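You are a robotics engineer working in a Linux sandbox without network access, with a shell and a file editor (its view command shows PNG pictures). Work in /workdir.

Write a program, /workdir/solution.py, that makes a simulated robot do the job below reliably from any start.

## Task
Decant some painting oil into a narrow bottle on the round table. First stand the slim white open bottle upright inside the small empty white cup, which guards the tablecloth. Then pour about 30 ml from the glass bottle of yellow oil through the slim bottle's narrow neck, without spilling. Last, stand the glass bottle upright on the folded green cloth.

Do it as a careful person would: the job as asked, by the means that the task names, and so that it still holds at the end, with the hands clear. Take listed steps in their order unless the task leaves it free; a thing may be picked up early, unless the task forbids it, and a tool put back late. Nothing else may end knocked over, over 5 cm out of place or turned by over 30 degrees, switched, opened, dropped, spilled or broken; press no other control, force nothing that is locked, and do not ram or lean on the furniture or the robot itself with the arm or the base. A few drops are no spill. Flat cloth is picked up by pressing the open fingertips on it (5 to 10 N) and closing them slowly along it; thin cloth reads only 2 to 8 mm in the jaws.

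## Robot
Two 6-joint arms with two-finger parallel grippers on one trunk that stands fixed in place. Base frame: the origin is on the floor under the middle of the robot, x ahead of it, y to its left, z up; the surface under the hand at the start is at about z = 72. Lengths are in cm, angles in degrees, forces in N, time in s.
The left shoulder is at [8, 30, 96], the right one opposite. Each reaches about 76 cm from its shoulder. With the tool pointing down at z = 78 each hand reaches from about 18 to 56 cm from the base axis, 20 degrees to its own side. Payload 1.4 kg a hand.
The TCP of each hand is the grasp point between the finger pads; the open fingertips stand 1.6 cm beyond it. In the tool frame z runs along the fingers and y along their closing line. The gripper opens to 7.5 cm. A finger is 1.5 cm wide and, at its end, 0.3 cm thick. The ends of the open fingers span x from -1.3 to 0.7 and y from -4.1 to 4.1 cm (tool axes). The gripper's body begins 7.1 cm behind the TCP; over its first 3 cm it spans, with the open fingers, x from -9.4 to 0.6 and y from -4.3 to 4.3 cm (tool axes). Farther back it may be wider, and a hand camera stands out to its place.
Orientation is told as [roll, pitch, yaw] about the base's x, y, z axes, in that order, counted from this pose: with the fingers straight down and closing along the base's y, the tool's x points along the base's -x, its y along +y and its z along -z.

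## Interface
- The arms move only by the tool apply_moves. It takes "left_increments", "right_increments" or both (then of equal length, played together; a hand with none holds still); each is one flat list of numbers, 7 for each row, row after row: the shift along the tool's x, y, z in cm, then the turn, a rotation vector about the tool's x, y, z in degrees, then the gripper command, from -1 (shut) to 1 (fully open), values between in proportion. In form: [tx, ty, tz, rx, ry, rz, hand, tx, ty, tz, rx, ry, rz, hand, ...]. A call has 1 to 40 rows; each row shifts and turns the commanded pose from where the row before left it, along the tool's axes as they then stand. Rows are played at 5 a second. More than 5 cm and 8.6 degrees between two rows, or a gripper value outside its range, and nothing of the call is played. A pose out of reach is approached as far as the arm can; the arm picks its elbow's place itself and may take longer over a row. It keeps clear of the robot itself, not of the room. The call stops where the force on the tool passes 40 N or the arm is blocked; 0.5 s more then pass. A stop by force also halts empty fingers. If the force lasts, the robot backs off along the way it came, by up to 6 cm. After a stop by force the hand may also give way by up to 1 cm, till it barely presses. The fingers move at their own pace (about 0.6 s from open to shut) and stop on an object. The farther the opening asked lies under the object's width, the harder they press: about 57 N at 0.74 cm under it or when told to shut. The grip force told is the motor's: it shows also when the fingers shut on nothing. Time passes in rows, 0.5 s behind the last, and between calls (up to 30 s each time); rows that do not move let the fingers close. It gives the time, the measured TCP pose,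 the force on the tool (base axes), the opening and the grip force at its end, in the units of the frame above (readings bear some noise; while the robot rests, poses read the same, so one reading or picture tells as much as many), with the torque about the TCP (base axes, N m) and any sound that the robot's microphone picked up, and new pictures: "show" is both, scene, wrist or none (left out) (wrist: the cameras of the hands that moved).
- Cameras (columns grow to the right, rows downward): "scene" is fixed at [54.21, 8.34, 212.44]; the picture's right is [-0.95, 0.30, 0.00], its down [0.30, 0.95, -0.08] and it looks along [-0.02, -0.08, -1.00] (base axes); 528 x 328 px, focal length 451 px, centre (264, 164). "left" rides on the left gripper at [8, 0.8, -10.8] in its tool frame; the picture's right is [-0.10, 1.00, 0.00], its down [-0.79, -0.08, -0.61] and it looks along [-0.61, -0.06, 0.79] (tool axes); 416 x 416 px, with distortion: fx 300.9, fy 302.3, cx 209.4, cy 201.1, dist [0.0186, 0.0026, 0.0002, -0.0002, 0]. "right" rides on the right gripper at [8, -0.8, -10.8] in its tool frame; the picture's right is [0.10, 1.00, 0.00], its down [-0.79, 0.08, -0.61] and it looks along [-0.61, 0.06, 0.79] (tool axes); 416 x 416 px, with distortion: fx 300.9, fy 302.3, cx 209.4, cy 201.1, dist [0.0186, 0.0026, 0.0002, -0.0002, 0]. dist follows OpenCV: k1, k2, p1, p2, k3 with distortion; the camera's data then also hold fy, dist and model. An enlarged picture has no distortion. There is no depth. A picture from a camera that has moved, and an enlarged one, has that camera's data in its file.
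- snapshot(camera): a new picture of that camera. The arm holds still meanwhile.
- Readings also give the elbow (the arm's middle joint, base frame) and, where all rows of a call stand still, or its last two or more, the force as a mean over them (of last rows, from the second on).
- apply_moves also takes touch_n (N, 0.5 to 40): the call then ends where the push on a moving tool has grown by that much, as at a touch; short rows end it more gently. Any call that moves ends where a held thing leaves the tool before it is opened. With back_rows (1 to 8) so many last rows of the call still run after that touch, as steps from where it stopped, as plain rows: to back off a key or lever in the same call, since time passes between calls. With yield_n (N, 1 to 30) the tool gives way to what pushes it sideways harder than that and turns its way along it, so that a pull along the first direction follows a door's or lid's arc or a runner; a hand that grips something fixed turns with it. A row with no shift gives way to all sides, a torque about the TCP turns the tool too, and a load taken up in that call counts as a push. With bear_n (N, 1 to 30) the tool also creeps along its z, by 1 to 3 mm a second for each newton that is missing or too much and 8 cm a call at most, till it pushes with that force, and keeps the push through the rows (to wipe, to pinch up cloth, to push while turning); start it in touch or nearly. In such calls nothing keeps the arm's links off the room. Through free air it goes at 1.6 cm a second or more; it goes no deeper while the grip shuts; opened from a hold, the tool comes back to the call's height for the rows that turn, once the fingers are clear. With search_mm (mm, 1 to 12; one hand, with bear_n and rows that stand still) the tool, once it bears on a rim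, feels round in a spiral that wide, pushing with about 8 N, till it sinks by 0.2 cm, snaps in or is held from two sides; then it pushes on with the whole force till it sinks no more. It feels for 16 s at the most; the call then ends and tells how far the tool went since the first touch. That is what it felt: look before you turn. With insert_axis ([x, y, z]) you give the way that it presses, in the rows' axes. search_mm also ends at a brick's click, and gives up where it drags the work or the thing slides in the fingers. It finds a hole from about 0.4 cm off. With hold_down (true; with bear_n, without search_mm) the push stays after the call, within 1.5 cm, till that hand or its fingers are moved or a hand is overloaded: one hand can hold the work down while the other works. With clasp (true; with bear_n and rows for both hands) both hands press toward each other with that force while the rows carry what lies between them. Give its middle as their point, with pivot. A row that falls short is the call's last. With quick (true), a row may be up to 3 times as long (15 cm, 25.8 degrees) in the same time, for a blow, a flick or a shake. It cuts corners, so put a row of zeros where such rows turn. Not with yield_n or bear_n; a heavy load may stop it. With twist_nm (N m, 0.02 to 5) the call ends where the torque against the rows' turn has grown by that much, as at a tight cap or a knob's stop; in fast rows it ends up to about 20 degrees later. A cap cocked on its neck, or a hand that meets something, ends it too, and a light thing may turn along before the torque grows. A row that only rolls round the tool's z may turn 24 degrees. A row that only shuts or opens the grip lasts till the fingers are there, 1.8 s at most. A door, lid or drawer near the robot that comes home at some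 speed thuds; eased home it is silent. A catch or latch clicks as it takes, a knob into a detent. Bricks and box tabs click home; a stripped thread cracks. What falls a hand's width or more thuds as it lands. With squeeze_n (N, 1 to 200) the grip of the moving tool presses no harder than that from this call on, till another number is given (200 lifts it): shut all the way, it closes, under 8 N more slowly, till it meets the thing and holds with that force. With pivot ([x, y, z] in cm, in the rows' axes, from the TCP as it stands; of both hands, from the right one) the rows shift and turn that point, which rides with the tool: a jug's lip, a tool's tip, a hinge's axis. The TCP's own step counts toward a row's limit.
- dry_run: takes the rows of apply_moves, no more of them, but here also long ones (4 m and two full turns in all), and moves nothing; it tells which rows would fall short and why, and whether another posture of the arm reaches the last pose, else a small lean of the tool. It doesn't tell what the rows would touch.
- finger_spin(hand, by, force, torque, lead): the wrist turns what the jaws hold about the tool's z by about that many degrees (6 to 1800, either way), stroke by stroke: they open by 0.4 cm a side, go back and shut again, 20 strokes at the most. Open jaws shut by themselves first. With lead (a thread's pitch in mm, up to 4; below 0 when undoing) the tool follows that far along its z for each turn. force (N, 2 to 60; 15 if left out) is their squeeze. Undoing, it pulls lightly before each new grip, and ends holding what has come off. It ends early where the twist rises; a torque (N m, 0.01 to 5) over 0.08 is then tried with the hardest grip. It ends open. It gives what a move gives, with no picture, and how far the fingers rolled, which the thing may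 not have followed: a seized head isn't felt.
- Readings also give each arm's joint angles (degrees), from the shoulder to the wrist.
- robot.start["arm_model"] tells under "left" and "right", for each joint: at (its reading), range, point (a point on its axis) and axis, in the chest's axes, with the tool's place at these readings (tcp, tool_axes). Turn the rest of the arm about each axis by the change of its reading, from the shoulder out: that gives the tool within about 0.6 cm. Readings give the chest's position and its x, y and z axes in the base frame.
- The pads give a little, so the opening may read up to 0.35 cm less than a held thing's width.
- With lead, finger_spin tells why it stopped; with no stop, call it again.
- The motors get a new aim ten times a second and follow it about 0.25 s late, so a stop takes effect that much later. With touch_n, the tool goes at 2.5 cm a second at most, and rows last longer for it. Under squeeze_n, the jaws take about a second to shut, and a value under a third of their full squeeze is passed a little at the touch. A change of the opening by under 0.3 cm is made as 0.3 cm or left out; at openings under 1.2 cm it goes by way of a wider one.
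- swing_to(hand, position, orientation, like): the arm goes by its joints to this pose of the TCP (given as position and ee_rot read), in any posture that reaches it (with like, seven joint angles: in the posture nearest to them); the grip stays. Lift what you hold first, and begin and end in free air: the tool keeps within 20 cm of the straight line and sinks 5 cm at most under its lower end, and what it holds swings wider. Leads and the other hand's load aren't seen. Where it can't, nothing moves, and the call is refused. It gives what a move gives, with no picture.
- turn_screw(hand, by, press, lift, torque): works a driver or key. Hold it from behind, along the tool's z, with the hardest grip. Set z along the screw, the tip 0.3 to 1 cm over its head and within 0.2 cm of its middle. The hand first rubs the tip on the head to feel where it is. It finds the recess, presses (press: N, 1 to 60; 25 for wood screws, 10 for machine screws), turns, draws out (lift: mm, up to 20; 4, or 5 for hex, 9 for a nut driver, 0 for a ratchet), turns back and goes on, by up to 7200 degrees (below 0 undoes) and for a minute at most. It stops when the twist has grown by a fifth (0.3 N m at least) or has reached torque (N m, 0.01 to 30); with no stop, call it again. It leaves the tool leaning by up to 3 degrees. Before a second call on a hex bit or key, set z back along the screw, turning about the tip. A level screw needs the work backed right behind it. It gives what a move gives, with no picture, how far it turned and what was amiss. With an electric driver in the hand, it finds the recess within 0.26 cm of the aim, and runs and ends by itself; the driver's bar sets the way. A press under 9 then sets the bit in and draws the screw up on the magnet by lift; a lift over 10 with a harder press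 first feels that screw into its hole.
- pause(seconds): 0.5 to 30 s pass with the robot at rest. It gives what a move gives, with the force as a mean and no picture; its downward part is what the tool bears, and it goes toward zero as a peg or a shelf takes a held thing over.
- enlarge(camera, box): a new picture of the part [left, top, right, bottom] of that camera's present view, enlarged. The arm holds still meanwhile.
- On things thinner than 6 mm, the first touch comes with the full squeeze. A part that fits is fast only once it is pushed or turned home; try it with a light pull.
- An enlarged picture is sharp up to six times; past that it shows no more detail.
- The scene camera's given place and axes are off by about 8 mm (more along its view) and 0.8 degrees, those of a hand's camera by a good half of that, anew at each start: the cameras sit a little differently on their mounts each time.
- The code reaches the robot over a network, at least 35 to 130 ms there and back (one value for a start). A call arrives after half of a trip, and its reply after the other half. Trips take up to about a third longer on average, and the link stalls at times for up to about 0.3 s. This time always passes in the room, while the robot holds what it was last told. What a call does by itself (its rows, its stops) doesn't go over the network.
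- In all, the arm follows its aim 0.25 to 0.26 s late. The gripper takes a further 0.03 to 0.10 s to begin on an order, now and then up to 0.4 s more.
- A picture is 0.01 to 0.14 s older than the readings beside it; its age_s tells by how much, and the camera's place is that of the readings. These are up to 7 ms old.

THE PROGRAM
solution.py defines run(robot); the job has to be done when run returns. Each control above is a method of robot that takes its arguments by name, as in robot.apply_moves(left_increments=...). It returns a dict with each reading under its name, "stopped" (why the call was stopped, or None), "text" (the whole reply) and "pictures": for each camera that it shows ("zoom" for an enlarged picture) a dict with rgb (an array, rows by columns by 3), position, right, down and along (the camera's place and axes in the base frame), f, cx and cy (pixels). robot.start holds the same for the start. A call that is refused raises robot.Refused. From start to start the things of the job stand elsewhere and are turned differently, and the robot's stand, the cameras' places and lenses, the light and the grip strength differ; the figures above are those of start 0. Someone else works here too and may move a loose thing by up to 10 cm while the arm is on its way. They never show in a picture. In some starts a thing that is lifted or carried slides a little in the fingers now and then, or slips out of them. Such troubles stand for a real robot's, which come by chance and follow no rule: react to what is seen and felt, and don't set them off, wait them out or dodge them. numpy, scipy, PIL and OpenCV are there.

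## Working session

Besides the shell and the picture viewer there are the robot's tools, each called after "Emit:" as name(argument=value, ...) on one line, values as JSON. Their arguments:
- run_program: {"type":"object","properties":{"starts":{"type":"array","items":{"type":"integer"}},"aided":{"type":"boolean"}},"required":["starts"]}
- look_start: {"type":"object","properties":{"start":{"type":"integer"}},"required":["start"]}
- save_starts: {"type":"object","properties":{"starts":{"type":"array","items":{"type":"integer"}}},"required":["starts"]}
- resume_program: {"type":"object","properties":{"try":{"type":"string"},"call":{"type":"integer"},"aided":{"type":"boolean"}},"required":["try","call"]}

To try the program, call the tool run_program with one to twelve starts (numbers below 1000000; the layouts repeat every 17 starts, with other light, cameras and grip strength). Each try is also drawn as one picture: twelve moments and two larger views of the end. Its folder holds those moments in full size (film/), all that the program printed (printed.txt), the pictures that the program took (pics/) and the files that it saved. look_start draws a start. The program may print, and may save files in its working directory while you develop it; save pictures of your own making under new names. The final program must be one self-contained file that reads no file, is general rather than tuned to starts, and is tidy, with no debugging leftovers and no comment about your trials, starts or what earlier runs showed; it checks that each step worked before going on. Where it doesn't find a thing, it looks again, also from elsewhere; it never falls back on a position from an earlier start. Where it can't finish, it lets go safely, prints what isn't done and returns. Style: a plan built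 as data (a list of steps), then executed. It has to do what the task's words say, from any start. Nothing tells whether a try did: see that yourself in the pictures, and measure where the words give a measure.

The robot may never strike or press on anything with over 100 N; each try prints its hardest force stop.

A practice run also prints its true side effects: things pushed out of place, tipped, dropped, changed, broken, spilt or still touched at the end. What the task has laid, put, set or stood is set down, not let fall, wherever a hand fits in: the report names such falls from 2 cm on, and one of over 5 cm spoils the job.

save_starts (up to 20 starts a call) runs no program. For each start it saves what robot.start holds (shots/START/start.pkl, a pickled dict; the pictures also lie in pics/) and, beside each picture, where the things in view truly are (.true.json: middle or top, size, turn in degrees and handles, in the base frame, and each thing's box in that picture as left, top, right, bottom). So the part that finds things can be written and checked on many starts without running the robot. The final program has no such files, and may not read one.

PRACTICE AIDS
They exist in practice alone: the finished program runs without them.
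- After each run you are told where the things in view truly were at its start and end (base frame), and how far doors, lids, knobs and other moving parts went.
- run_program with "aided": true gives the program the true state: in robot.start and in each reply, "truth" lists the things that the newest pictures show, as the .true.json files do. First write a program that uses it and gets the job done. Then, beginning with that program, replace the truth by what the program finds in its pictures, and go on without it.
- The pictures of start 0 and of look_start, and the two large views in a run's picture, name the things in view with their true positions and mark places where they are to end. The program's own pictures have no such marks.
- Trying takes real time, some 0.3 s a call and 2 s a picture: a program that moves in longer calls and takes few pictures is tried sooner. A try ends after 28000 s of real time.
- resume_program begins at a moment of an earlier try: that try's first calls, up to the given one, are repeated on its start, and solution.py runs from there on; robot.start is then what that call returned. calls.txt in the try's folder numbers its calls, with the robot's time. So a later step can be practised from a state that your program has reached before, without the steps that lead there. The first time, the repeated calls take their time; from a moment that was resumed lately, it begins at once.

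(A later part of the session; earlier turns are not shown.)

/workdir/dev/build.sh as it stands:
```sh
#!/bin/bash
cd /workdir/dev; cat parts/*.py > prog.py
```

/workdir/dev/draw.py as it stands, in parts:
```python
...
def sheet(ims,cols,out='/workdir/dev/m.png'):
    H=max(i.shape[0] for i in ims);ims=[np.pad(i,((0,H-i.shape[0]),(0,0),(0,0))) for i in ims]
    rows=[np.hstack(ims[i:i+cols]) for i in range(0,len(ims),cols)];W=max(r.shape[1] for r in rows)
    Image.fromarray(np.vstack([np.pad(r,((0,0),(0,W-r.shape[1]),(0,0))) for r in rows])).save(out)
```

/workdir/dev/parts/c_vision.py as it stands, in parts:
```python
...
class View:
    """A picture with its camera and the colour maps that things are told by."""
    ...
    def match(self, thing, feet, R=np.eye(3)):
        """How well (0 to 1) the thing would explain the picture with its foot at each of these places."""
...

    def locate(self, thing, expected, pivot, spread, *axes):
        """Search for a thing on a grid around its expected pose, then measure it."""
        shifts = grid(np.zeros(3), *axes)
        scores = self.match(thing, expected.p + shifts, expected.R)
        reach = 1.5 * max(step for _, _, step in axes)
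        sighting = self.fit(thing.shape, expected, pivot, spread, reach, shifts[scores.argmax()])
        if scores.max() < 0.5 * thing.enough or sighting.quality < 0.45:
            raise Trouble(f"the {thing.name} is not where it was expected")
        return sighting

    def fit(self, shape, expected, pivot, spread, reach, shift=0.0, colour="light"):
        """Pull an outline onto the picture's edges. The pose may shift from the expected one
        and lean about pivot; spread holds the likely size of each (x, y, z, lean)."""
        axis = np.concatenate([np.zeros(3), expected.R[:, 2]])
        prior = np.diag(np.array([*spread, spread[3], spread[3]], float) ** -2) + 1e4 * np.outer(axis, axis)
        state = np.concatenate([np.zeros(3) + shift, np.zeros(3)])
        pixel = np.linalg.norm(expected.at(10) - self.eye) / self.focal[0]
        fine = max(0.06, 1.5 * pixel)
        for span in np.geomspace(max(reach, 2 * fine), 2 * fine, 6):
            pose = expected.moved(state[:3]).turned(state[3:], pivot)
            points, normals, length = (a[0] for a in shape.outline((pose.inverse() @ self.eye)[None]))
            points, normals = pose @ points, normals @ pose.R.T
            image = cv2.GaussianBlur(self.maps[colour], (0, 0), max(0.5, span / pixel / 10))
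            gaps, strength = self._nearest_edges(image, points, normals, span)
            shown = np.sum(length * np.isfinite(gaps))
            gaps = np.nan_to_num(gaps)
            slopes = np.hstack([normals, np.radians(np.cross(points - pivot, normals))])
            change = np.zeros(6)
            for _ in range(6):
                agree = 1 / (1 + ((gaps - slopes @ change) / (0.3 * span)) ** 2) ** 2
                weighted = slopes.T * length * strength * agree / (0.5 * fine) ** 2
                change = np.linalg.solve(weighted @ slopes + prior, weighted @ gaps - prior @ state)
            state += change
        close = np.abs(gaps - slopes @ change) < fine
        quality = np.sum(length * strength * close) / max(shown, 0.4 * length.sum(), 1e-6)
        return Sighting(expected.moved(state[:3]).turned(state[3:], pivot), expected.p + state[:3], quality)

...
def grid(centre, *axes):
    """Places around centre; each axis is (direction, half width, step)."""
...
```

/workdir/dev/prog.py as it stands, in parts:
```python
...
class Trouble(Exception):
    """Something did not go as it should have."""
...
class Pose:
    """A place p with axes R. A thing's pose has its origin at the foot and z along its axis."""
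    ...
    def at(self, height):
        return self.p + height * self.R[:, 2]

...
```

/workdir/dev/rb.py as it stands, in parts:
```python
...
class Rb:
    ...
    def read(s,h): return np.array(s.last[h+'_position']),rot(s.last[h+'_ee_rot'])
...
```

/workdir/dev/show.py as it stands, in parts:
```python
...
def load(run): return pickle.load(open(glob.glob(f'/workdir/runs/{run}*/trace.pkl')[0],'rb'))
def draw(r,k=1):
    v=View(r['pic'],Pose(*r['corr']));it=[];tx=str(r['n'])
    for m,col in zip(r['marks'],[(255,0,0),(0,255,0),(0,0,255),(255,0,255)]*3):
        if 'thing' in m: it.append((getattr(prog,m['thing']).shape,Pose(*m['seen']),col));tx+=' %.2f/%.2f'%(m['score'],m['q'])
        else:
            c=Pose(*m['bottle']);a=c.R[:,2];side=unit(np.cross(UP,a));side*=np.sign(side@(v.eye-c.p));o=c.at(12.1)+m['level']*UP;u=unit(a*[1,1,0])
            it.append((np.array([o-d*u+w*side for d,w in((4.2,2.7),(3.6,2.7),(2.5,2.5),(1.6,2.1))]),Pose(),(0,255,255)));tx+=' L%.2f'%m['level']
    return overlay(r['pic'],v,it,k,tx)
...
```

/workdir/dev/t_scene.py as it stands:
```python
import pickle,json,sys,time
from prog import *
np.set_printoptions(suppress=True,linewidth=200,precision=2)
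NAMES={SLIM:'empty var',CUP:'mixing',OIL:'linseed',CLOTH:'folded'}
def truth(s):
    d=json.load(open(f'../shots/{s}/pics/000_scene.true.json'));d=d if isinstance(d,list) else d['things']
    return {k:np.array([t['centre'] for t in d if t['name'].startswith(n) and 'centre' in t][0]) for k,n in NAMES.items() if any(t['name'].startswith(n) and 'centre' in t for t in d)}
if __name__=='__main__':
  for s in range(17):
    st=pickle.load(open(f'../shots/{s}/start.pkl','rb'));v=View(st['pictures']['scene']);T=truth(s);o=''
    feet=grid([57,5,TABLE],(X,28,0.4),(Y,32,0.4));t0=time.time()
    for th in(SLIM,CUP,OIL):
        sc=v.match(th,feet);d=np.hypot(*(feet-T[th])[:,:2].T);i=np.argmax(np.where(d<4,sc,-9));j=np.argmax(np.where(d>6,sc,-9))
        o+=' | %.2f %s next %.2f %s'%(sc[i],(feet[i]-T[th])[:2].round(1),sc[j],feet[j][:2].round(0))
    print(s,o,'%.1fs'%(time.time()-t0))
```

```bash
cd /workdir/dev; cat parts/g_job.py; cat harness.py; cat show.py
```

```text
# ---------------------------------------------------------------- the job

def front_grasps(arm, foot, height):
    """Fingers pointing away from the shoulder and slanting down, the camera below them."""
    for swerve, pitch in product(range(-40, 41, 10), range(45, 81, 5)):
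        R = hand_axes(bearing(foot - arm.base) + swerve, pitch)
        yield abs(swerve) / 100 + (pitch - 45) / 80, Pose(foot + height * UP, R)


def side_grasps(foot, height):
    """Fingers pointing to the robot's left and slanting down, the camera over the bottle's mouth."""
    for yaw, slant in product(range(50, 141, 3), (42, 36, 48)):
        yield abs(slant - 42) / 20 + abs(yaw - 90) / 200, Pose(foot + height * UP, hand_axes(yaw + 180, slant - 90))


def backed(pose, distance):
    return pose.moved(-distance * pose.R[:, 2])


class Job(Table):
    """The steps of the job, and what has been done of it."""

    def __init__(self, robot):
        super().__init__(robot)
        self.stood, self.poured, self.clear = set(), 0.0, False

    def survey(self):
        self.find(OIL, CUP, SLIM, CLOTH)

    def pick(self, arm, thing, grasps, lift, squeeze, mass):
        """Close in on a thing with a look at each stage, grip it and lift it."""
        foot = self.inspect(arm, thing)
        options = ((penalty, [backed(pose, 10), backed(pose, 5), pose, pose.moved(lift * UP)], pose)
                   for penalty, pose in grasps(foot))
        grasp = self.choose(arm, options, f"take the {thing.name}", spare=(thing,)).moved(-foot)
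        self.travel(arm, backed(grasp, 10).moved(foot))
        for half, lean, distance in ((3.0, 2.5, 5), (1.5, 1.0, 0), (1.0, 0.3, 0)):
            sighting = self.sight(arm, thing, half, lean)
            arm.level_by(sighting.seen)
            arm.line(backed(grasp, distance).moved(sighting.place))
        arm.close_on(thing, Pose(sighting.place), squeeze, mass)
        del self.places[thing]
        arm.line(arm.pose_at(arm.aim).moved(lift * UP), stride=0.8)

    def carry_to(self, arm, foot, height, spare=()):
        """Bring the held thing upright to height above foot, turned as suits the arm."""
        def options():
            for yaw in range(0, 360, 5):
                pose = Pose(foot, turn(yaw * UP)) @ arm.grasp.inverse()
                yield np.abs(arm.joints(pose) - arm.aim).max() / 150, [pose.moved(height * UP), pose.moved(3 * UP), backed(pose, 8).moved(6 * UP)], pose

        pose = self.choose(arm, options(), f"set the {arm.held.name} down", spare)
        self.travel(arm, pose.moved(height * UP))

    def let_go(self, arm):
        thing, foot = arm.held, arm.load.p
        arm.release()
        self.places[thing] = foot
        self.back_off(arm)

    def back_off(self, arm):
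        arm.line(backed(arm.pose_at(arm.aim), 10))

    def pick_slim(self):
        self.pick(self.left, SLIM, lambda foot: front_grasps(self.left, foot, 10.5), 11.0, 20, 0.02)

    def stand_slim(self):
        """The left hand lowers the bottle while the right hand's camera lines it up with the cup."""
        carrier, observer = self.left, self.right
        self.carry_to(carrier, self.inspect(observer, CUP, rise=23), 11.5, spare=(CUP,))
        for _ in range(5):
            view = observer.view()
            cup = self.sight(observer, CUP, 4, view=view).seen
            bottle = view.locate(SLIM, carrier.load, carrier.pose.p, (1.5, 1.5, 1.5, 4), *box(3, 3, 0.4)).seen
            shift = (cup.at(CUP_FLOOR) - bottle.p) @ cup.R
            lean = np.degrees(np.cross(bottle.R[:, 2], cup.R[:, 2]))
            if np.hypot(*shift[:2]) < 0.4 and np.linalg.norm(lean) < 3:
                break
            carrier.line(carrier.pose_at(carrier.aim).turned(0.8 * lean, carrier.load.p).moved(shift * [1, 1, 0]), 0.5)
        else:
            raise Trouble("the slim bottle does not line up with the cup")
        carrier.lower(-shift[2])
        self.let_go(carrier)
        self.check_slim(observer)
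        self.stood.add(SLIM)
        self.park(carrier)

    def check_slim(self, arm, view=None):
        """See that the slim bottle stands upright in the cup; returns the bottle as seen."""
        view = view or arm.view()
        cup = self.sight(arm, CUP, 4, view=view)
        expected = Pose(cup.seen.at(CUP_FLOOR), cup.seen.R)
        bottle = view.locate(NECK, expected, expected.p, (0.7, 0.7, 0.2, 2), *box(1.5, 0, 0.3))
        self.places[SLIM] = cup.place + (bottle.seen.p - cup.seen.p) @ cup.seen.R
        if (cup.seen.inverse() @ bottle.seen).tilt > 7:
            raise Trouble("the slim bottle leans in the cup")
        return bottle.seen

    def pick_oil(self):
        self.pick(self.right, OIL, lambda foot: side_grasps(foot, 7.4), 7.0, 200, 0.32)
        track_collar(self.right, self.right.view())

    def pour(self):
        pour = Pour(self, self.right, self.left)
        pour.post_watcher()
        self.left.level_by(self.check_slim(self.left, pour.overview))
        pour.overview = self.left.view()
        pour.approach()
        try:
            pour.calibrate()
            pour.run(DOSE - self.poured)
        finally:
            self.poured += pour.poured
            pour.withdraw()

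    def stand_oil(self):
        arm = self.right
        for _ in range(3):
            before = self.places[CLOTH]
            self.carry_to(arm, before + CLOTH.height * UP, 6)
            self.find(CLOTH)
            if apart(self.places[CLOTH], before) < 2.5:
                break
        track_collar(arm, arm.view())
        arm.lower(arm.load.p[2] - TABLE - CLOTH.height)
        self.let_go(arm)
        self.sight(arm, OIL, 2)
        self.stood.add(OIL)

    def clear_hands(self):
        for arm in self.arms:
            self.park(arm)
        self.clear = True


class Step(NamedTuple):
    name: str
    act: Callable
    done: Callable


PLAN = [
    Step("find the things", Job.survey, lambda job: CLOTH in job.places),
    Step("pick up the slim bottle", Job.pick_slim, lambda job: job.left.held is SLIM or SLIM in job.stood),
    Step("stand the slim bottle in the cup", Job.stand_slim, lambda job: SLIM in job.stood),
    Step("pick up the oil bottle", Job.pick_oil, lambda job: job.right.held is OIL or OIL in job.stood),
    Step("pour 30 ml into the slim bottle", Job.pour, lambda job: job.poured > DOSE - 5),
    Step("stand the oil bottle on the cloth", Job.stand_oil, lambda job: OIL in job.stood),
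    Step("take the hands clear", Job.clear_hands, lambda job: job.clear),
]


def run(robot):
    job = Job(robot)
    for step in PLAN:
        print(step.name)
        step.act(job)
"""Runs prog.run with logging: trace.txt (text), trace.pkl (pictures and arguments), ov/*.png (overlays)."""
import pickle,os,sys,time,traceback
import prog
from prog import *
from draw import overlay
np.set_printoptions(suppress=True,linewidth=220,precision=2)
NAMES={SLIM:'empty var',CUP:'mixing',OIL:'linseed',CLOTH:'folded',NECK:'empty var',COLLAR:'linseed'}
class Proxy:
    Refused=None
    def __init__(s,r):
        s.r=r;s.start=r.start;s.Refused=r.Refused;s.truth={};s.n=0;s.clock=0;s.note(r.start)
    def note(s,rep):
        s.clock=rep.get('clock',s.clock)
        for t in rep.get('truth') or []:
            if 'centre' in t: s.truth[t['name']]=t
    def T(s,th):
        t=[t for k,t in s.truth.items() if k.startswith(NAMES[th])];return t[0] if t else None
    def __getattr__(s,k):
        f=getattr(s.r,k)
        def g(**kw):
            rep=f(**kw);s.n+=1;s.note(rep)
            extra=[l for l in rep['text'].split('\n') if any(w in l for w in('reach','stopped','sound','heard','thud'))]
            if extra: log('   TEXT',*extra)
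            return rep
        return g
LOG=[];REC=[];P=None
def log(*a): LOG.append('%d t%.0f '%(P.n,P.clock)+' '.join(('%.2f'%x if isinstance(x,float) else str(x)) for x in a))
def wrap(cls,name):
    def deco(f):
        old=getattr(cls,name);setattr(cls,name,lambda *a,**k:f(old,*a,**k))
    return deco
DONE=False
def install():
    @wrap(View,'__init__')
    def _(old,s,picture,correction=Pose()):
        old(s,picture,correction);s.pic=picture;s.corr=correction;s.n=P.n;s.marks=[];REC.append(dict(n=P.n,pic=picture,corr=(correction.p,correction.R),marks=s.marks,truth=dict(P.truth)))
    @wrap(View,'fit')
    def _(old,s,*a,**k):
        s.lastfit=old(s,*a,**k);return s.lastfit
    @wrap(View,'match')
    def _(old,s,*a,**k):
        r=old(s,*a,**k);s.lastscore=r.max();return r
    @wrap(View,'locate')
    def _(old,s,thing,expected,pivot,spread,*axes):
        try: return old(s,thing,expected,pivot,spread,*axes)
        finally:
            f=s.lastfit;key=[k for k,v in vars(prog).items() if v is thing][0]
            s.marks.append(dict(thing=key,expected=(expected.p,expected.R),pivot=pivot,spread=spread,axes=axes,seen=(f.seen.p,f.seen.R),q=f.quality,score=s.lastscore))
            t=P.T(thing);tr=''
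            if t and thing in(SLIM,CUP,OIL): tr='true-place %s'%(np.array([*t['centre'][:2],t['foot_top_z'][0]])-f.place)
            log('  see',key,'sc',float(s.lastscore),'q',float(f.quality),'d',f.place-expected.p,'lean',turn_vector(f.seen.R@expected.R.T).round(1),tr)
    @wrap(Arm,'follow')
    def _(old,s,path,learn=True):
        try: return old(s,path,learn)
        finally: log(s.side[0],len(path),'at',s.pose.p.round(1),'err',s.pose.p-s.pose_at(path[-1]).p,'dq',(s.joints(s.pose)-path[-1]).round(1),'sl %.0f'%s.slack(path[-1]),'op',s.opening)
    @wrap(Arm,'close_on')
    def _(old,s,*a):
        try: return old(s,*a)
        finally: log('GRIP',s.opening,s.grasp and s.grasp.inverse().p,'bend',turn_vector(s.bend.R))
    @wrap(Table,'find')
    def _(old,s,*ts):
        old(s,*ts);log('found',*[(t.name,s.places[t][:2]) for t in ts])
    @wrap(Pour,'aim')
    def _(old,s,*a):
        r=old(s,*a);B=s.arm.load;F=turn(s.course*UP);t,m=P.T(OIL),P.T(SLIM);tr=''
        if t and m:
            Bt=Pose(R=turn(bearing(B.R[:,2])*UP)@turn(t['tilt']*Y));Bt=Bt.moved(np.array(t['centre'])-Bt.at(7.15));tr='true %s tilt %s'%((lip_of(Bt)-m['centre']-7.5*UP)@F,t['tilt'])
        log('AIM gap',(lip_of(B)-s.mouth)@F,'tilt %.1f'%B.tilt,'mouth',s.mouth,tr);return r
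    oldl=prog.oil_level
    def lvl(view,b):
        r=oldl(view,b);view.marks.append(dict(level=r,bottle=(b.p,b.R)));return r
    prog.oil_level=lvl
    @wrap(Pour,'gauge')
    def _(old,s):
        r=old(s);log('GAUGE tilt %.1f level %.2f head %.2f V0skew %.1f'%(r[0],r[1],r[1]-brim(r[0]+(s.skew or 0)),volume_below(*r)),'off',s.collar_offset,'full/skew',s.full,s.skew,'poured %.1f'%(s.full-volume_below(r[0]+s.skew,r[1])) if s.full else '');return r
    @wrap(Pour,'approach')
    def _(old,s):
        log('STANCE',s.course,s.twist,s.first_tilt,'watch',s.watcher.pose@s.watcher.lens-s.table.places[SLIM]-15*UP);return old(s)
    prog.print=lambda *a:(log('##',*a),print(*a))
def run(robot):
    global P,DONE
    P=Proxy(robot);LOG.clear();REC.clear()
    if not DONE: install();DONE=True
    try: prog.run(P)
    except Exception: log(traceback.format_exc());print(traceback.format_exc()[-300:])
    finally:
        open('trace.txt','w').write('\n'.join(LOG)+'\n');pickle.dump(REC,open('trace.pkl','wb'))
"""show.py RUN cols scale n n n | n:m:step  -> overlays of the pictures taken at those calls"""
import pickle,glob,sys
import prog
from draw import *
def load(run): return pickle.load(open(glob.glob(f'/workdir/runs/{run}*/trace.pkl')[0],'rb'))
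def draw(r,k=1):
    v=View(r['pic'],Pose(*r['corr']));it=[];tx=str(r['n'])
    for m,col in zip(r['marks'],[(255,0,0),(0,255,0),(0,0,255),(255,0,255)]*3):
        if 'thing' in m: it.append((getattr(prog,m['thing']).shape,Pose(*m['seen']),col));tx+=' %.2f/%.2f'%(m['score'],m['q'])
        else:
            c=Pose(*m['bottle']);a=c.R[:,2];side=unit(np.cross(UP,a));side*=np.sign(side@(v.eye-c.p));o=c.at(12.1)+m['level']*UP;u=unit(a*[1,1,0])
            it.append((np.array([o-d*u+w*side for d,w in((4.2,2.7),(3.6,2.7),(2.5,2.5),(1.6,2.1))]),Pose(),(0,255,255)));tx+=' L%.2f'%m['level']
    return overlay(r['pic'],v,it,k,tx)
if __name__=='__main__':
    R=load(sys.argv[1]);sel=[]
    for a in sys.argv[4:]:
        if ':' in a:
            b=[int(x) for x in a.split(':')];sel+=[r for r in R if b[0]<=r['n']<=b[1]][::b[2] if len(b)>2 else 1]
        else: sel+=[r for r in R if r['n']==int(a)]
    sheet([draw(r,float(sys.argv[3])*(416/528 if r['pic']['rgb'].shape[1]==528 else 1)) for r in sel],int(sys.argv[2]))
```

```bash
cd /workdir; cat runs/013_start15/trace.txt; cat dev/sim.py; cat dev/draw.py
```

```text
0 t0 ## find the things
1 t0 found ('oil bottle', array([49.,  1.])) ('cup', array([60.5,  6.5])) ('slim bottle', array([65., 16.])) ('green cloth', array([ 57.5, -16. ]))
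1 t0 ## pick up the slim bottle
2 t9 l 8 at [50.5 18.8 91.6] err [-0.14  0.09 -0.28] dq [ 0.1  0.   0.5 -0.3 -0.   0. ] sl 30 op 7.51
3 t9   see SLIM sc 0.87 q 0.96 d [-0.8  -0.65 -0.04] lean [ 1.7 -2.6 -0. ] true-place [ 1.3  -0.15  0.04]
4 t13 l 12 at [57.4 17.1 89.6] err [0.06 0.02 0.07] dq [ 0.   0.1 -0.4  0.4  0.   0.1] sl 36 op 7.51
5 t13   see SLIM sc 0.88 q 0.81 d [ 0.47 -0.14 -0.25] lean [ 0.1  0.9 -0. ] true-place [ 0.83 -0.01  0.29]
6 t15 l 5 at [61.4 16.  86.2] err [ 0.12 -0.12  0.4 ] dq [-0.1 -0.3 -0.1 -0.1  0.  -0. ] sl 30 op 7.51
7 t15   see SLIM sc 0.80 q 0.76 d [ 0.28 -0.16  0.28] lean [-0.1  0.2 -0. ] true-place [0.55 0.15 0.01]
8 t17 l 5 at [65.  15.  82.8] err [ 0.   -0.02  0.29] dq [ 0.  -0.3  0.1  0.1 -0.1 -0.1] sl 23 op 7.51
9 t17   see SLIM sc 0.63 q 0.40 d [-0.37  0.27 -0.81] lean [-0.  0. -0.] true-place [ 0.92 -0.11  0.82]
9 t17 Traceback (most recent call last):
  File "/workdir/dev/harness.py", line 84, in run
    try: prog.run(P)
         ~~~~~~~~^^^
  File "/workdir/dev/prog.py", line 1096, in run
    step.act(job)
    ~~~~~~~~^^^^^
  File "/workdir/dev/prog.py", line 1004, in pick_slim
    self.pick(self.left, SLIM, lambda foot: front_grasps(self.left, foot, 10.5), 11.0, 20, 0.02)
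    ~~~~~~~~~^^^^^^^^^^^^^^^^^^^^^^^^^^^^^^^^^^^^^^^^^^^^^^^^^^^^^^^^^^^^^^^^^^^^^^^^^^^^^^^^^^^
  File "/workdir/dev/prog.py", line 977, in pick
    sighting = self.sight(arm, thing, half, lean)
  File "/workdir/dev/prog.py", line 656, in sight
    sighting = view.locate(thing, expected, arm.pose.p, (half, half, 0.8, lean), *box(half, min(half, 2.5), step))
  File "/workdir/dev/harness.py", line 30, in <lambda>
    old=getattr(cls,name);setattr(cls,name,lambda *a,**k:f(old,*a,**k))
                                                         ~^^^^^^^^^^^^
  File "/workdir/dev/harness.py", line 45, in _
    try: return old(s,thing,expected,pivot,spread,*axes)
                ~~~^^^^^^^^^^^^^^^^^^^^^^^^^^^^^^^^^^^^^
  File "/workdir/dev/prog.py", line 347, in locate
    raise Trouble(f"the {thing.name} is not where it was expected")
prog.Trouble: the slim bottle is not where it was expected

"""Kinematic stand-in for the robot, with vision replaced by the truth: checks planning and clutter clearance."""
import pickle,json,sys,time
import prog
from prog import *
from scipy.spatial.transform import Rotation as Rot
from t_scene import truth
np.set_printoptions(suppress=True,linewidth=200,precision=1)
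def things(s):
    d={}
    for c in('scene','left','right'):
        j=json.load(open(f'../shots/{s}/pics/000_{c}.true.json'));j=j if isinstance(j,list) else j['things']
        d.update({t['name']:t for t in j if 'centre' in t})
    return d
def sim(s,moves={},verbose=False):
    class Robot:
        start=pickle.load(open(f'../shots/{s}/start.pkl','rb'))
        def pause(self,seconds): pass
    T={k:np.array([*v[:2],72.])+moves.get(k,0) for k,v in truth(s).items()};robot=Robot();log=[];worst={}
    clutter={n:t for n,t in things(s).items() if not n.startswith(('empty var','mixing','linseed','folded','round','tablecloth')) and t['foot_top_z'][0]>60 and max(t['size'][:2])<60}
    J=Job(robot);state={'step':'','V':0,'rows':0}
    def follow(self,path,learn=True):
        for q in path:
            S=self.spheres(q);state['rows']+=1
            for n,t in clutter.items():
                c=np.array(t['centre']);l=(S[:,:3]-c)@turn(t['yaw']*UP);hs=np.array(t['size'])/2
                o=np.maximum(abs(l)-hs,0)
                if abs(hs[0]-hs[1])<0.3: o[:,0]=np.maximum(np.hypot(l[:,0],l[:,1])-hs[0],0);o[:,1]=0
                g=(np.linalg.norm(o,axis=1)-S[:,3]).min()
                if g<worst.get(n,(3,))[0]: worst[n]=(round(g,1),state['step'],self.side[0])
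            sl=self.slack(q)
            if sl<worst.get('slack',(4,))[0]: worst['slack']=(round(sl,1),state['step'],self.side[0])
        self.aim=path[-1];self.reading=self.chain(self.aim)[1]
    Arm.follow=follow;Arm._play=lambda self,*a,**k:setattr(self,'opening',7.5)
    def close_on(self,thing,pose,squeeze,mass):
        self.held=thing;self.opening=2*thing.radius;self.hold_at(pose);z=self.pose.R[:,2];log.append('%s yaw %.0f el %.0f sl %.0f'%(thing.name[:4],bearing(z),elevation(z),self.slack(self.aim)))
    Arm.close_on=close_on
    def lower(self,drop):
        self.line(self.pose.moved(-drop*UP));T[self.held]=self.load.p;z=self.pose.R[:,2];log.append('put yaw %.0f sl %.0f'%(bearing(z),self.slack(self.aim)))
    Arm.lower=lower
    class V:
        def __init__(s,arm): s.arm=arm
        def locate(s,thing,expected,*a):
            p=expected if thing in(COLLAR,NECK) or thing not in J.places else Pose(T[thing]);return Sighting(p,p.p,1)
    Arm.view=lambda self,frame=None:V(self)
    def find(self,*ts):
        for t in ts: self.places[t]=T[t]
    Table.find=find
    def cal(self):
        for t in(60,70,80,88): self.tip(t,max(0,(75-t)*.15))
        log.append('pour %d tw %d sl %.0f watch %.0f d %.0f sl %.0f'%(self.course,self.twist,self.arm.slack(self.arm.aim),self.course-bearing(self.watcher.pose@self.watcher.lens-self.mouth),apart(self.watcher.pose@self.watcher.lens,self.mouth),self.watcher.slack(self.watcher.aim)))
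    Pour.calibrate=cal;Pour.run=lambda self,dose:setattr(self,'poured',30)
    t0=time.time()
    try:
        for st in PLAN: state['step']=st.act.__name__;st.act(J)
    except Trouble as e: log.append('!!!! '+state['step']+' '+str(e))
    print(s,'%.0fs %dr'%(time.time()-t0,state['rows']),' | '.join(log),{k[:12]:(float(v[0]),*v[1:]) for k,v in worst.items()},flush=True)
if __name__=='__main__':
    for s in map(int,sys.argv[1:]): sim(s)
from prog import *
from PIL import Image
from scipy.spatial.transform import Rotation as Rot
def tool_pose(r,h): return Pose(r[h+'_position'],Rot.from_euler('xyz',r[h+'_ee_rot'],degrees=True).as_matrix()@np.diag([-1.,1,-1]))
def overlay(pic,v,items,k=2,text=''):
    im=cv2.resize(np.ascontiguousarray(pic['rgb']),None,fx=k,fy=k,interpolation=cv2.INTER_CUBIC)
    for shape,pose,col in items:
        if isinstance(shape,np.ndarray): P=pose@shape
        else:
            P,N,L=(a[0] for a in shape.outline((pose.inverse()@v.eye)[None]));P=pose@P[L>0]
        for u in (v.project(P)+0.5)*k-0.5:
            if np.abs(u).max()<5000: cv2.circle(im,tuple(int(x) for x in np.round(u*4)),5,col,-1,cv2.LINE_AA,2)
    if im.shape[0]==im.shape[1]: im=np.ascontiguousarray(im[::-1,::-1])
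    cv2.putText(im,text,(3,16),0,0.55,(0,0,0),3);cv2.putText(im,text,(3,16),0,0.55,(255,255,0),1)
    return im
def sheet(ims,cols,out='/workdir/dev/m.png'):
    H=max(i.shape[0] for i in ims);ims=[np.pad(i,((0,H-i.shape[0]),(0,0),(0,0))) for i in ims]
    rows=[np.hstack(ims[i:i+cols]) for i in range(0,len(ims),cols)];W=max(r.shape[1] for r in rows)
    Image.fromarray(np.vstack([np.pad(r,((0,0),(0,W-r.shape[1]),(0,0))) for r in rows])).save(out)
```

View /workdir/dev/m.png

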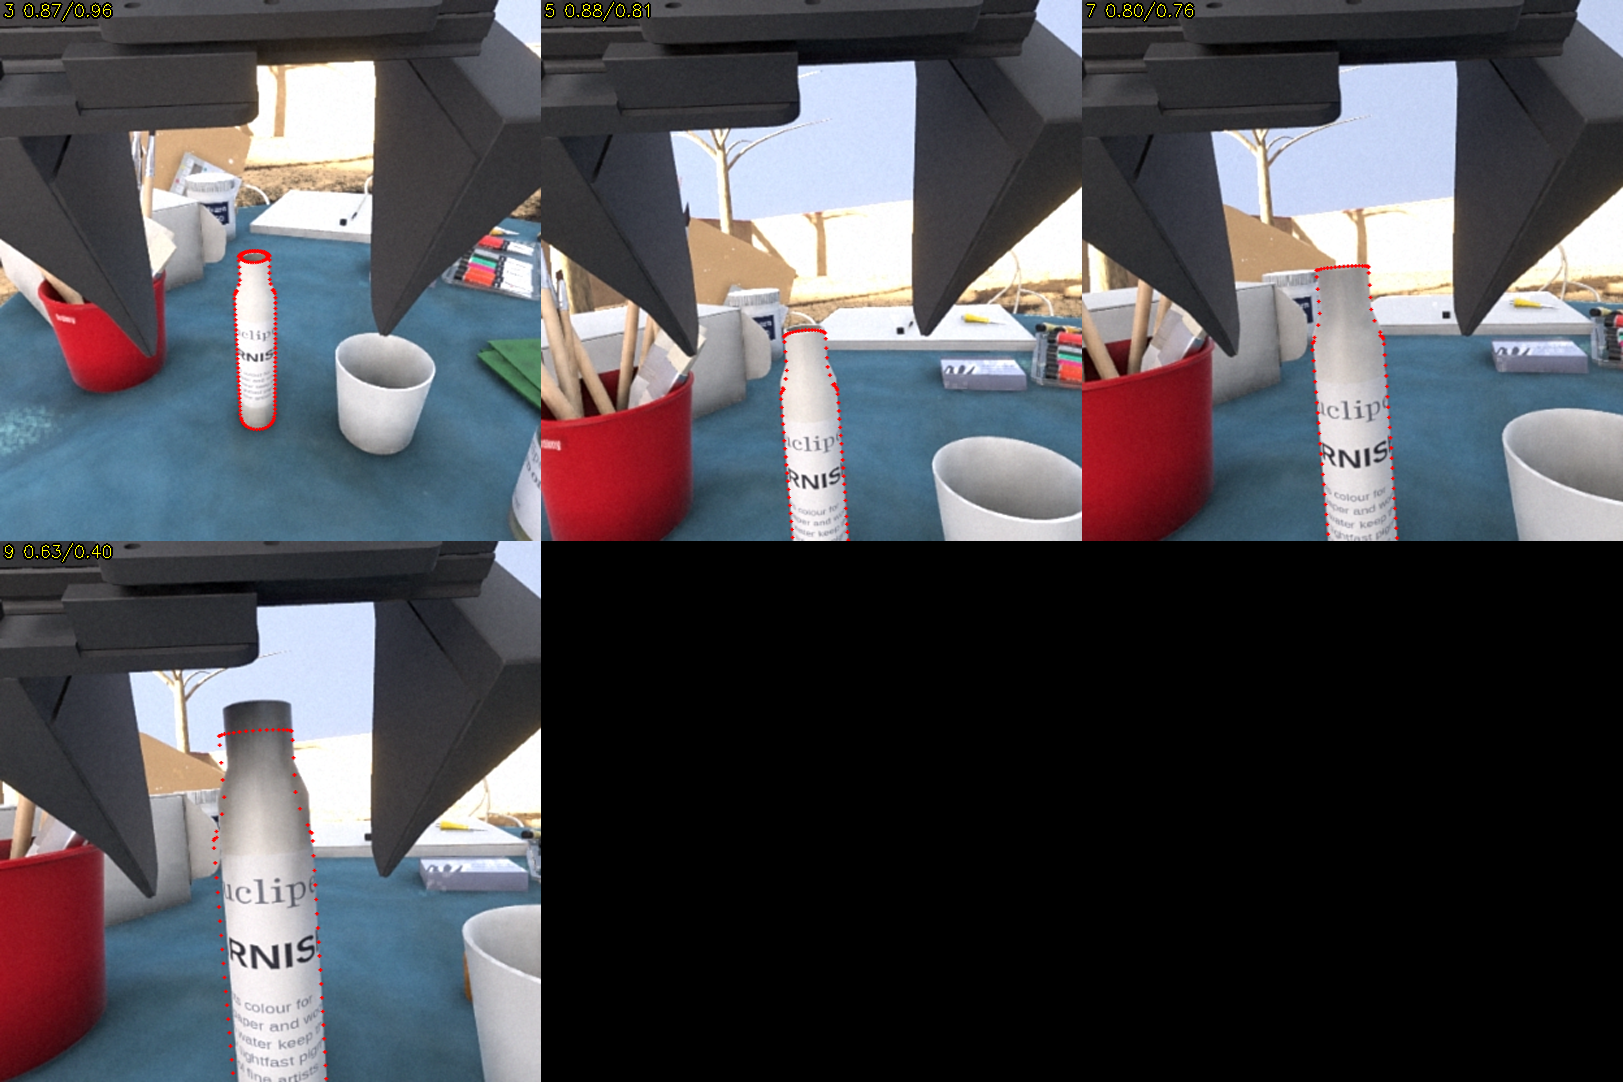

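```bash
cd /workdir/dev; python - <<'E'
import re
p='parts/c_vision.py';s=open(p).read()
old=s[s.index('    def locate('):s.index('    def fit(')]
new='''    def locate(self, thing, expected, pivot, spread, *axes):
        """Measure a thing where it is expected, and where a search on a grid around there finds it."""
        shifts = grid(np.zeros(3), *axes)
        scores = self.match(thing, expected.p + shifts, expected.R)
        reach = 1.5 * max(step for _, _, step in axes)
        found = self.fit(thing.shape, expected, pivot, spread, reach, shifts[scores.argmax()])
        unmoved = self.fit(thing.shape, expected, pivot, spread, reach)
        sighting = unmoved if unmoved.quality > found.quality + 0.05 else found
        if scores.max() < 0.5 * thing.enough or sighting.quality < 0.45:
            raise Trouble(f"the {thing.name} is not where it was expected")
        return sighting

'''
s=s.replace(old,new);open(p,'w').write(s)
p='harness.py';s=open(p).read()
s=s.replace('''        s.lastfit=old(s,*a,**k);return s.lastfit''','''        s.lastfit=old(s,*a,**k);s.fits=getattr(s,'fits',[])+[s.lastfit];return s.lastfit''')
s=s.replace('''        try: return old(s,thing,expected,pivot,spread,*axes)
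        finally:
            f=s.lastfit;''','''        s.fits=[];f=None
        try: f=old(s,thing,expected,pivot,spread,*axes);return f
        finally:
            f=f or max(s.fits,key=lambda x:x.quality);''')
s=s.replace("""'q',float(f.quality),'d'""","""'q',float(f.quality),'(%s)'%' '.join('%.2f'%x.quality for x in s.fits),'d'""")
open(p,'w').write(s)
E
cat > replay.py <<'E'
"""replay.py RUN [cols scale n | n:m[:step]]: rerun the recorded locate calls with the present code."""
import sys,time
from show import *
np.set_printoptions(suppress=True,linewidth=200,precision=2)
def select(R,args):
    sel=[]
    for a in args:
        if ':' in a:
            b=[int(x) for x in a.split(':')];sel+=[r for r in R if b[0]<=r['n']<=b[1]][::b[2] if len(b)>2 else 1]
        else: sel+=[r for r in R if r['n']==int(a)]
    return sel
def redo(r,quiet=False):
    v=View(r['pic'],Pose(*r['corr']))
    for m in r['marks']:
        if 'thing' not in m: continue
        t0=time.time();old=Pose(*m['seen']);E=Pose(*m['expected'])
        try: f=v.locate(getattr(prog,m['thing']),E,m['pivot'],m['spread'],*m['axes'])
        except Trouble as e: print(r['n'],m['thing'],'FAIL','was q %.2f'%m['q']);continue
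        if not quiet: print(r['n'],m['thing'],'q %.2f (was %.2f)'%(f.quality,m['q']),'d',f.place-E.p,'top moved',f.seen.at(12)-old.at(12),'%.2fs'%(time.time()-t0))
        m['seen']=(f.seen.p,f.seen.R);m['q']=f.quality
if __name__=='__main__':
    R=load(sys.argv[1]);sel=select(R,sys.argv[4:]) if len(sys.argv)>4 else R
    for r in sel: redo(r)
    if len(sys.argv)>4: sheet([draw(r,float(sys.argv[3])) for r in sel],int(sys.argv[2]))
E
./build.sh; python replay.py 013
```

```text
3 SLIM q 0.96 (was 0.96) d [-0.8  -0.65 -0.04] top moved [0. 0. 0.] 0.66s
5 SLIM q 0.86 (was 0.81) d [ 0.48 -0.14  0.38] top moved [ 0.04 -0.01  0.66] 0.36s
7 SLIM q 0.76 (was 0.76) d [ 0.28 -0.16  0.28] top moved [0. 0. 0.] 0.33s
9 SLIM q 0.81 (was 0.40) d [ 0.25 -0.01  0.05] top moved [ 0.63 -0.27  0.86] 0.33s
```

Emit:
run_program(starts=[15], aided=true)

```text
start 15: the program ran to its end; ended at 215 s after 143 calls; force stops 0; side effects: none; picture: runs/014_start15/film.png
truly, at the start (base frame, cm): empty varnish bottle middle [65.5, 15.2, 79.5], turned -127.0 degrees; mixing cup top [61.4, 6.1, 72.4], turned 122.0 degrees; linseed oil bottle middle [49.5, 0.4, 79.1], turned 160.0 degrees; folded cleaning cloth middle [58.4, -16.3, 73.0], turned 169.0 degrees; water tub middle [53.9, -44.8, 78.2], turned -153.0 degrees; white bottle cap middle [37.5, -2.1, 73.1], turned -135.0 degrees; paint tube middle [68.8, -34.4, 72.7], turned 130.0 degrees; mixing cup middle [61.4, 6.1, 75.5], turned 122.0 degrees; paint tube middle [70.3, -36.1, 72.7], turned 130.0 degrees; tube cap middle [72.4, -31.4, 73.1], turned 130.0 degrees; paint tube middle [71.9, -37.9, 72.7], turned 130.0 degrees; narrow white paintbrush middle [76.3, 25.2, 79.2], turned -157.0 degrees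; paint tube middle [73.2, -39.8, 72.7], turned 130.0 degrees; red brush pot middle [77.3, 26.7, 77.0], turned -135.0 degrees; wide orange flat paintbrush middle [79.6, 32.3, 83.9], turned -107.0 degrees; paint tube middle [75.0, -41.4, 72.7], turned 130.0 degrees
truly, at the end (base frame, cm): empty varnish bottle middle [62.3, 6.8, 79.9], turned -133.0 degrees; mixing cup top [61.4, 6.1, 72.4], turned 122.0 degrees; linseed oil bottle middle [58.1, -15.5, 81.2], turned 139.0 degrees; folded cleaning cloth middle [58.4, -16.3, 73.0], turned 169.0 degrees; water tub middle [53.9, -44.8, 78.2], turned -153.0 degrees; white bottle cap middle [37.5, -2.1, 73.1], turned -135.0 degrees
truly, parts that move: charcoal box tray slides from 0 (shut) to 82 (open) mm: 0 at the start, 0 to 0 on the way, 0 at the end
find the things
pick up the slim bottle
stand the slim bottle in the cup
pick up the oil bottle
pour 30 ml into the slim bottle
stand the oil bottle on the cloth
take the hands clear
```

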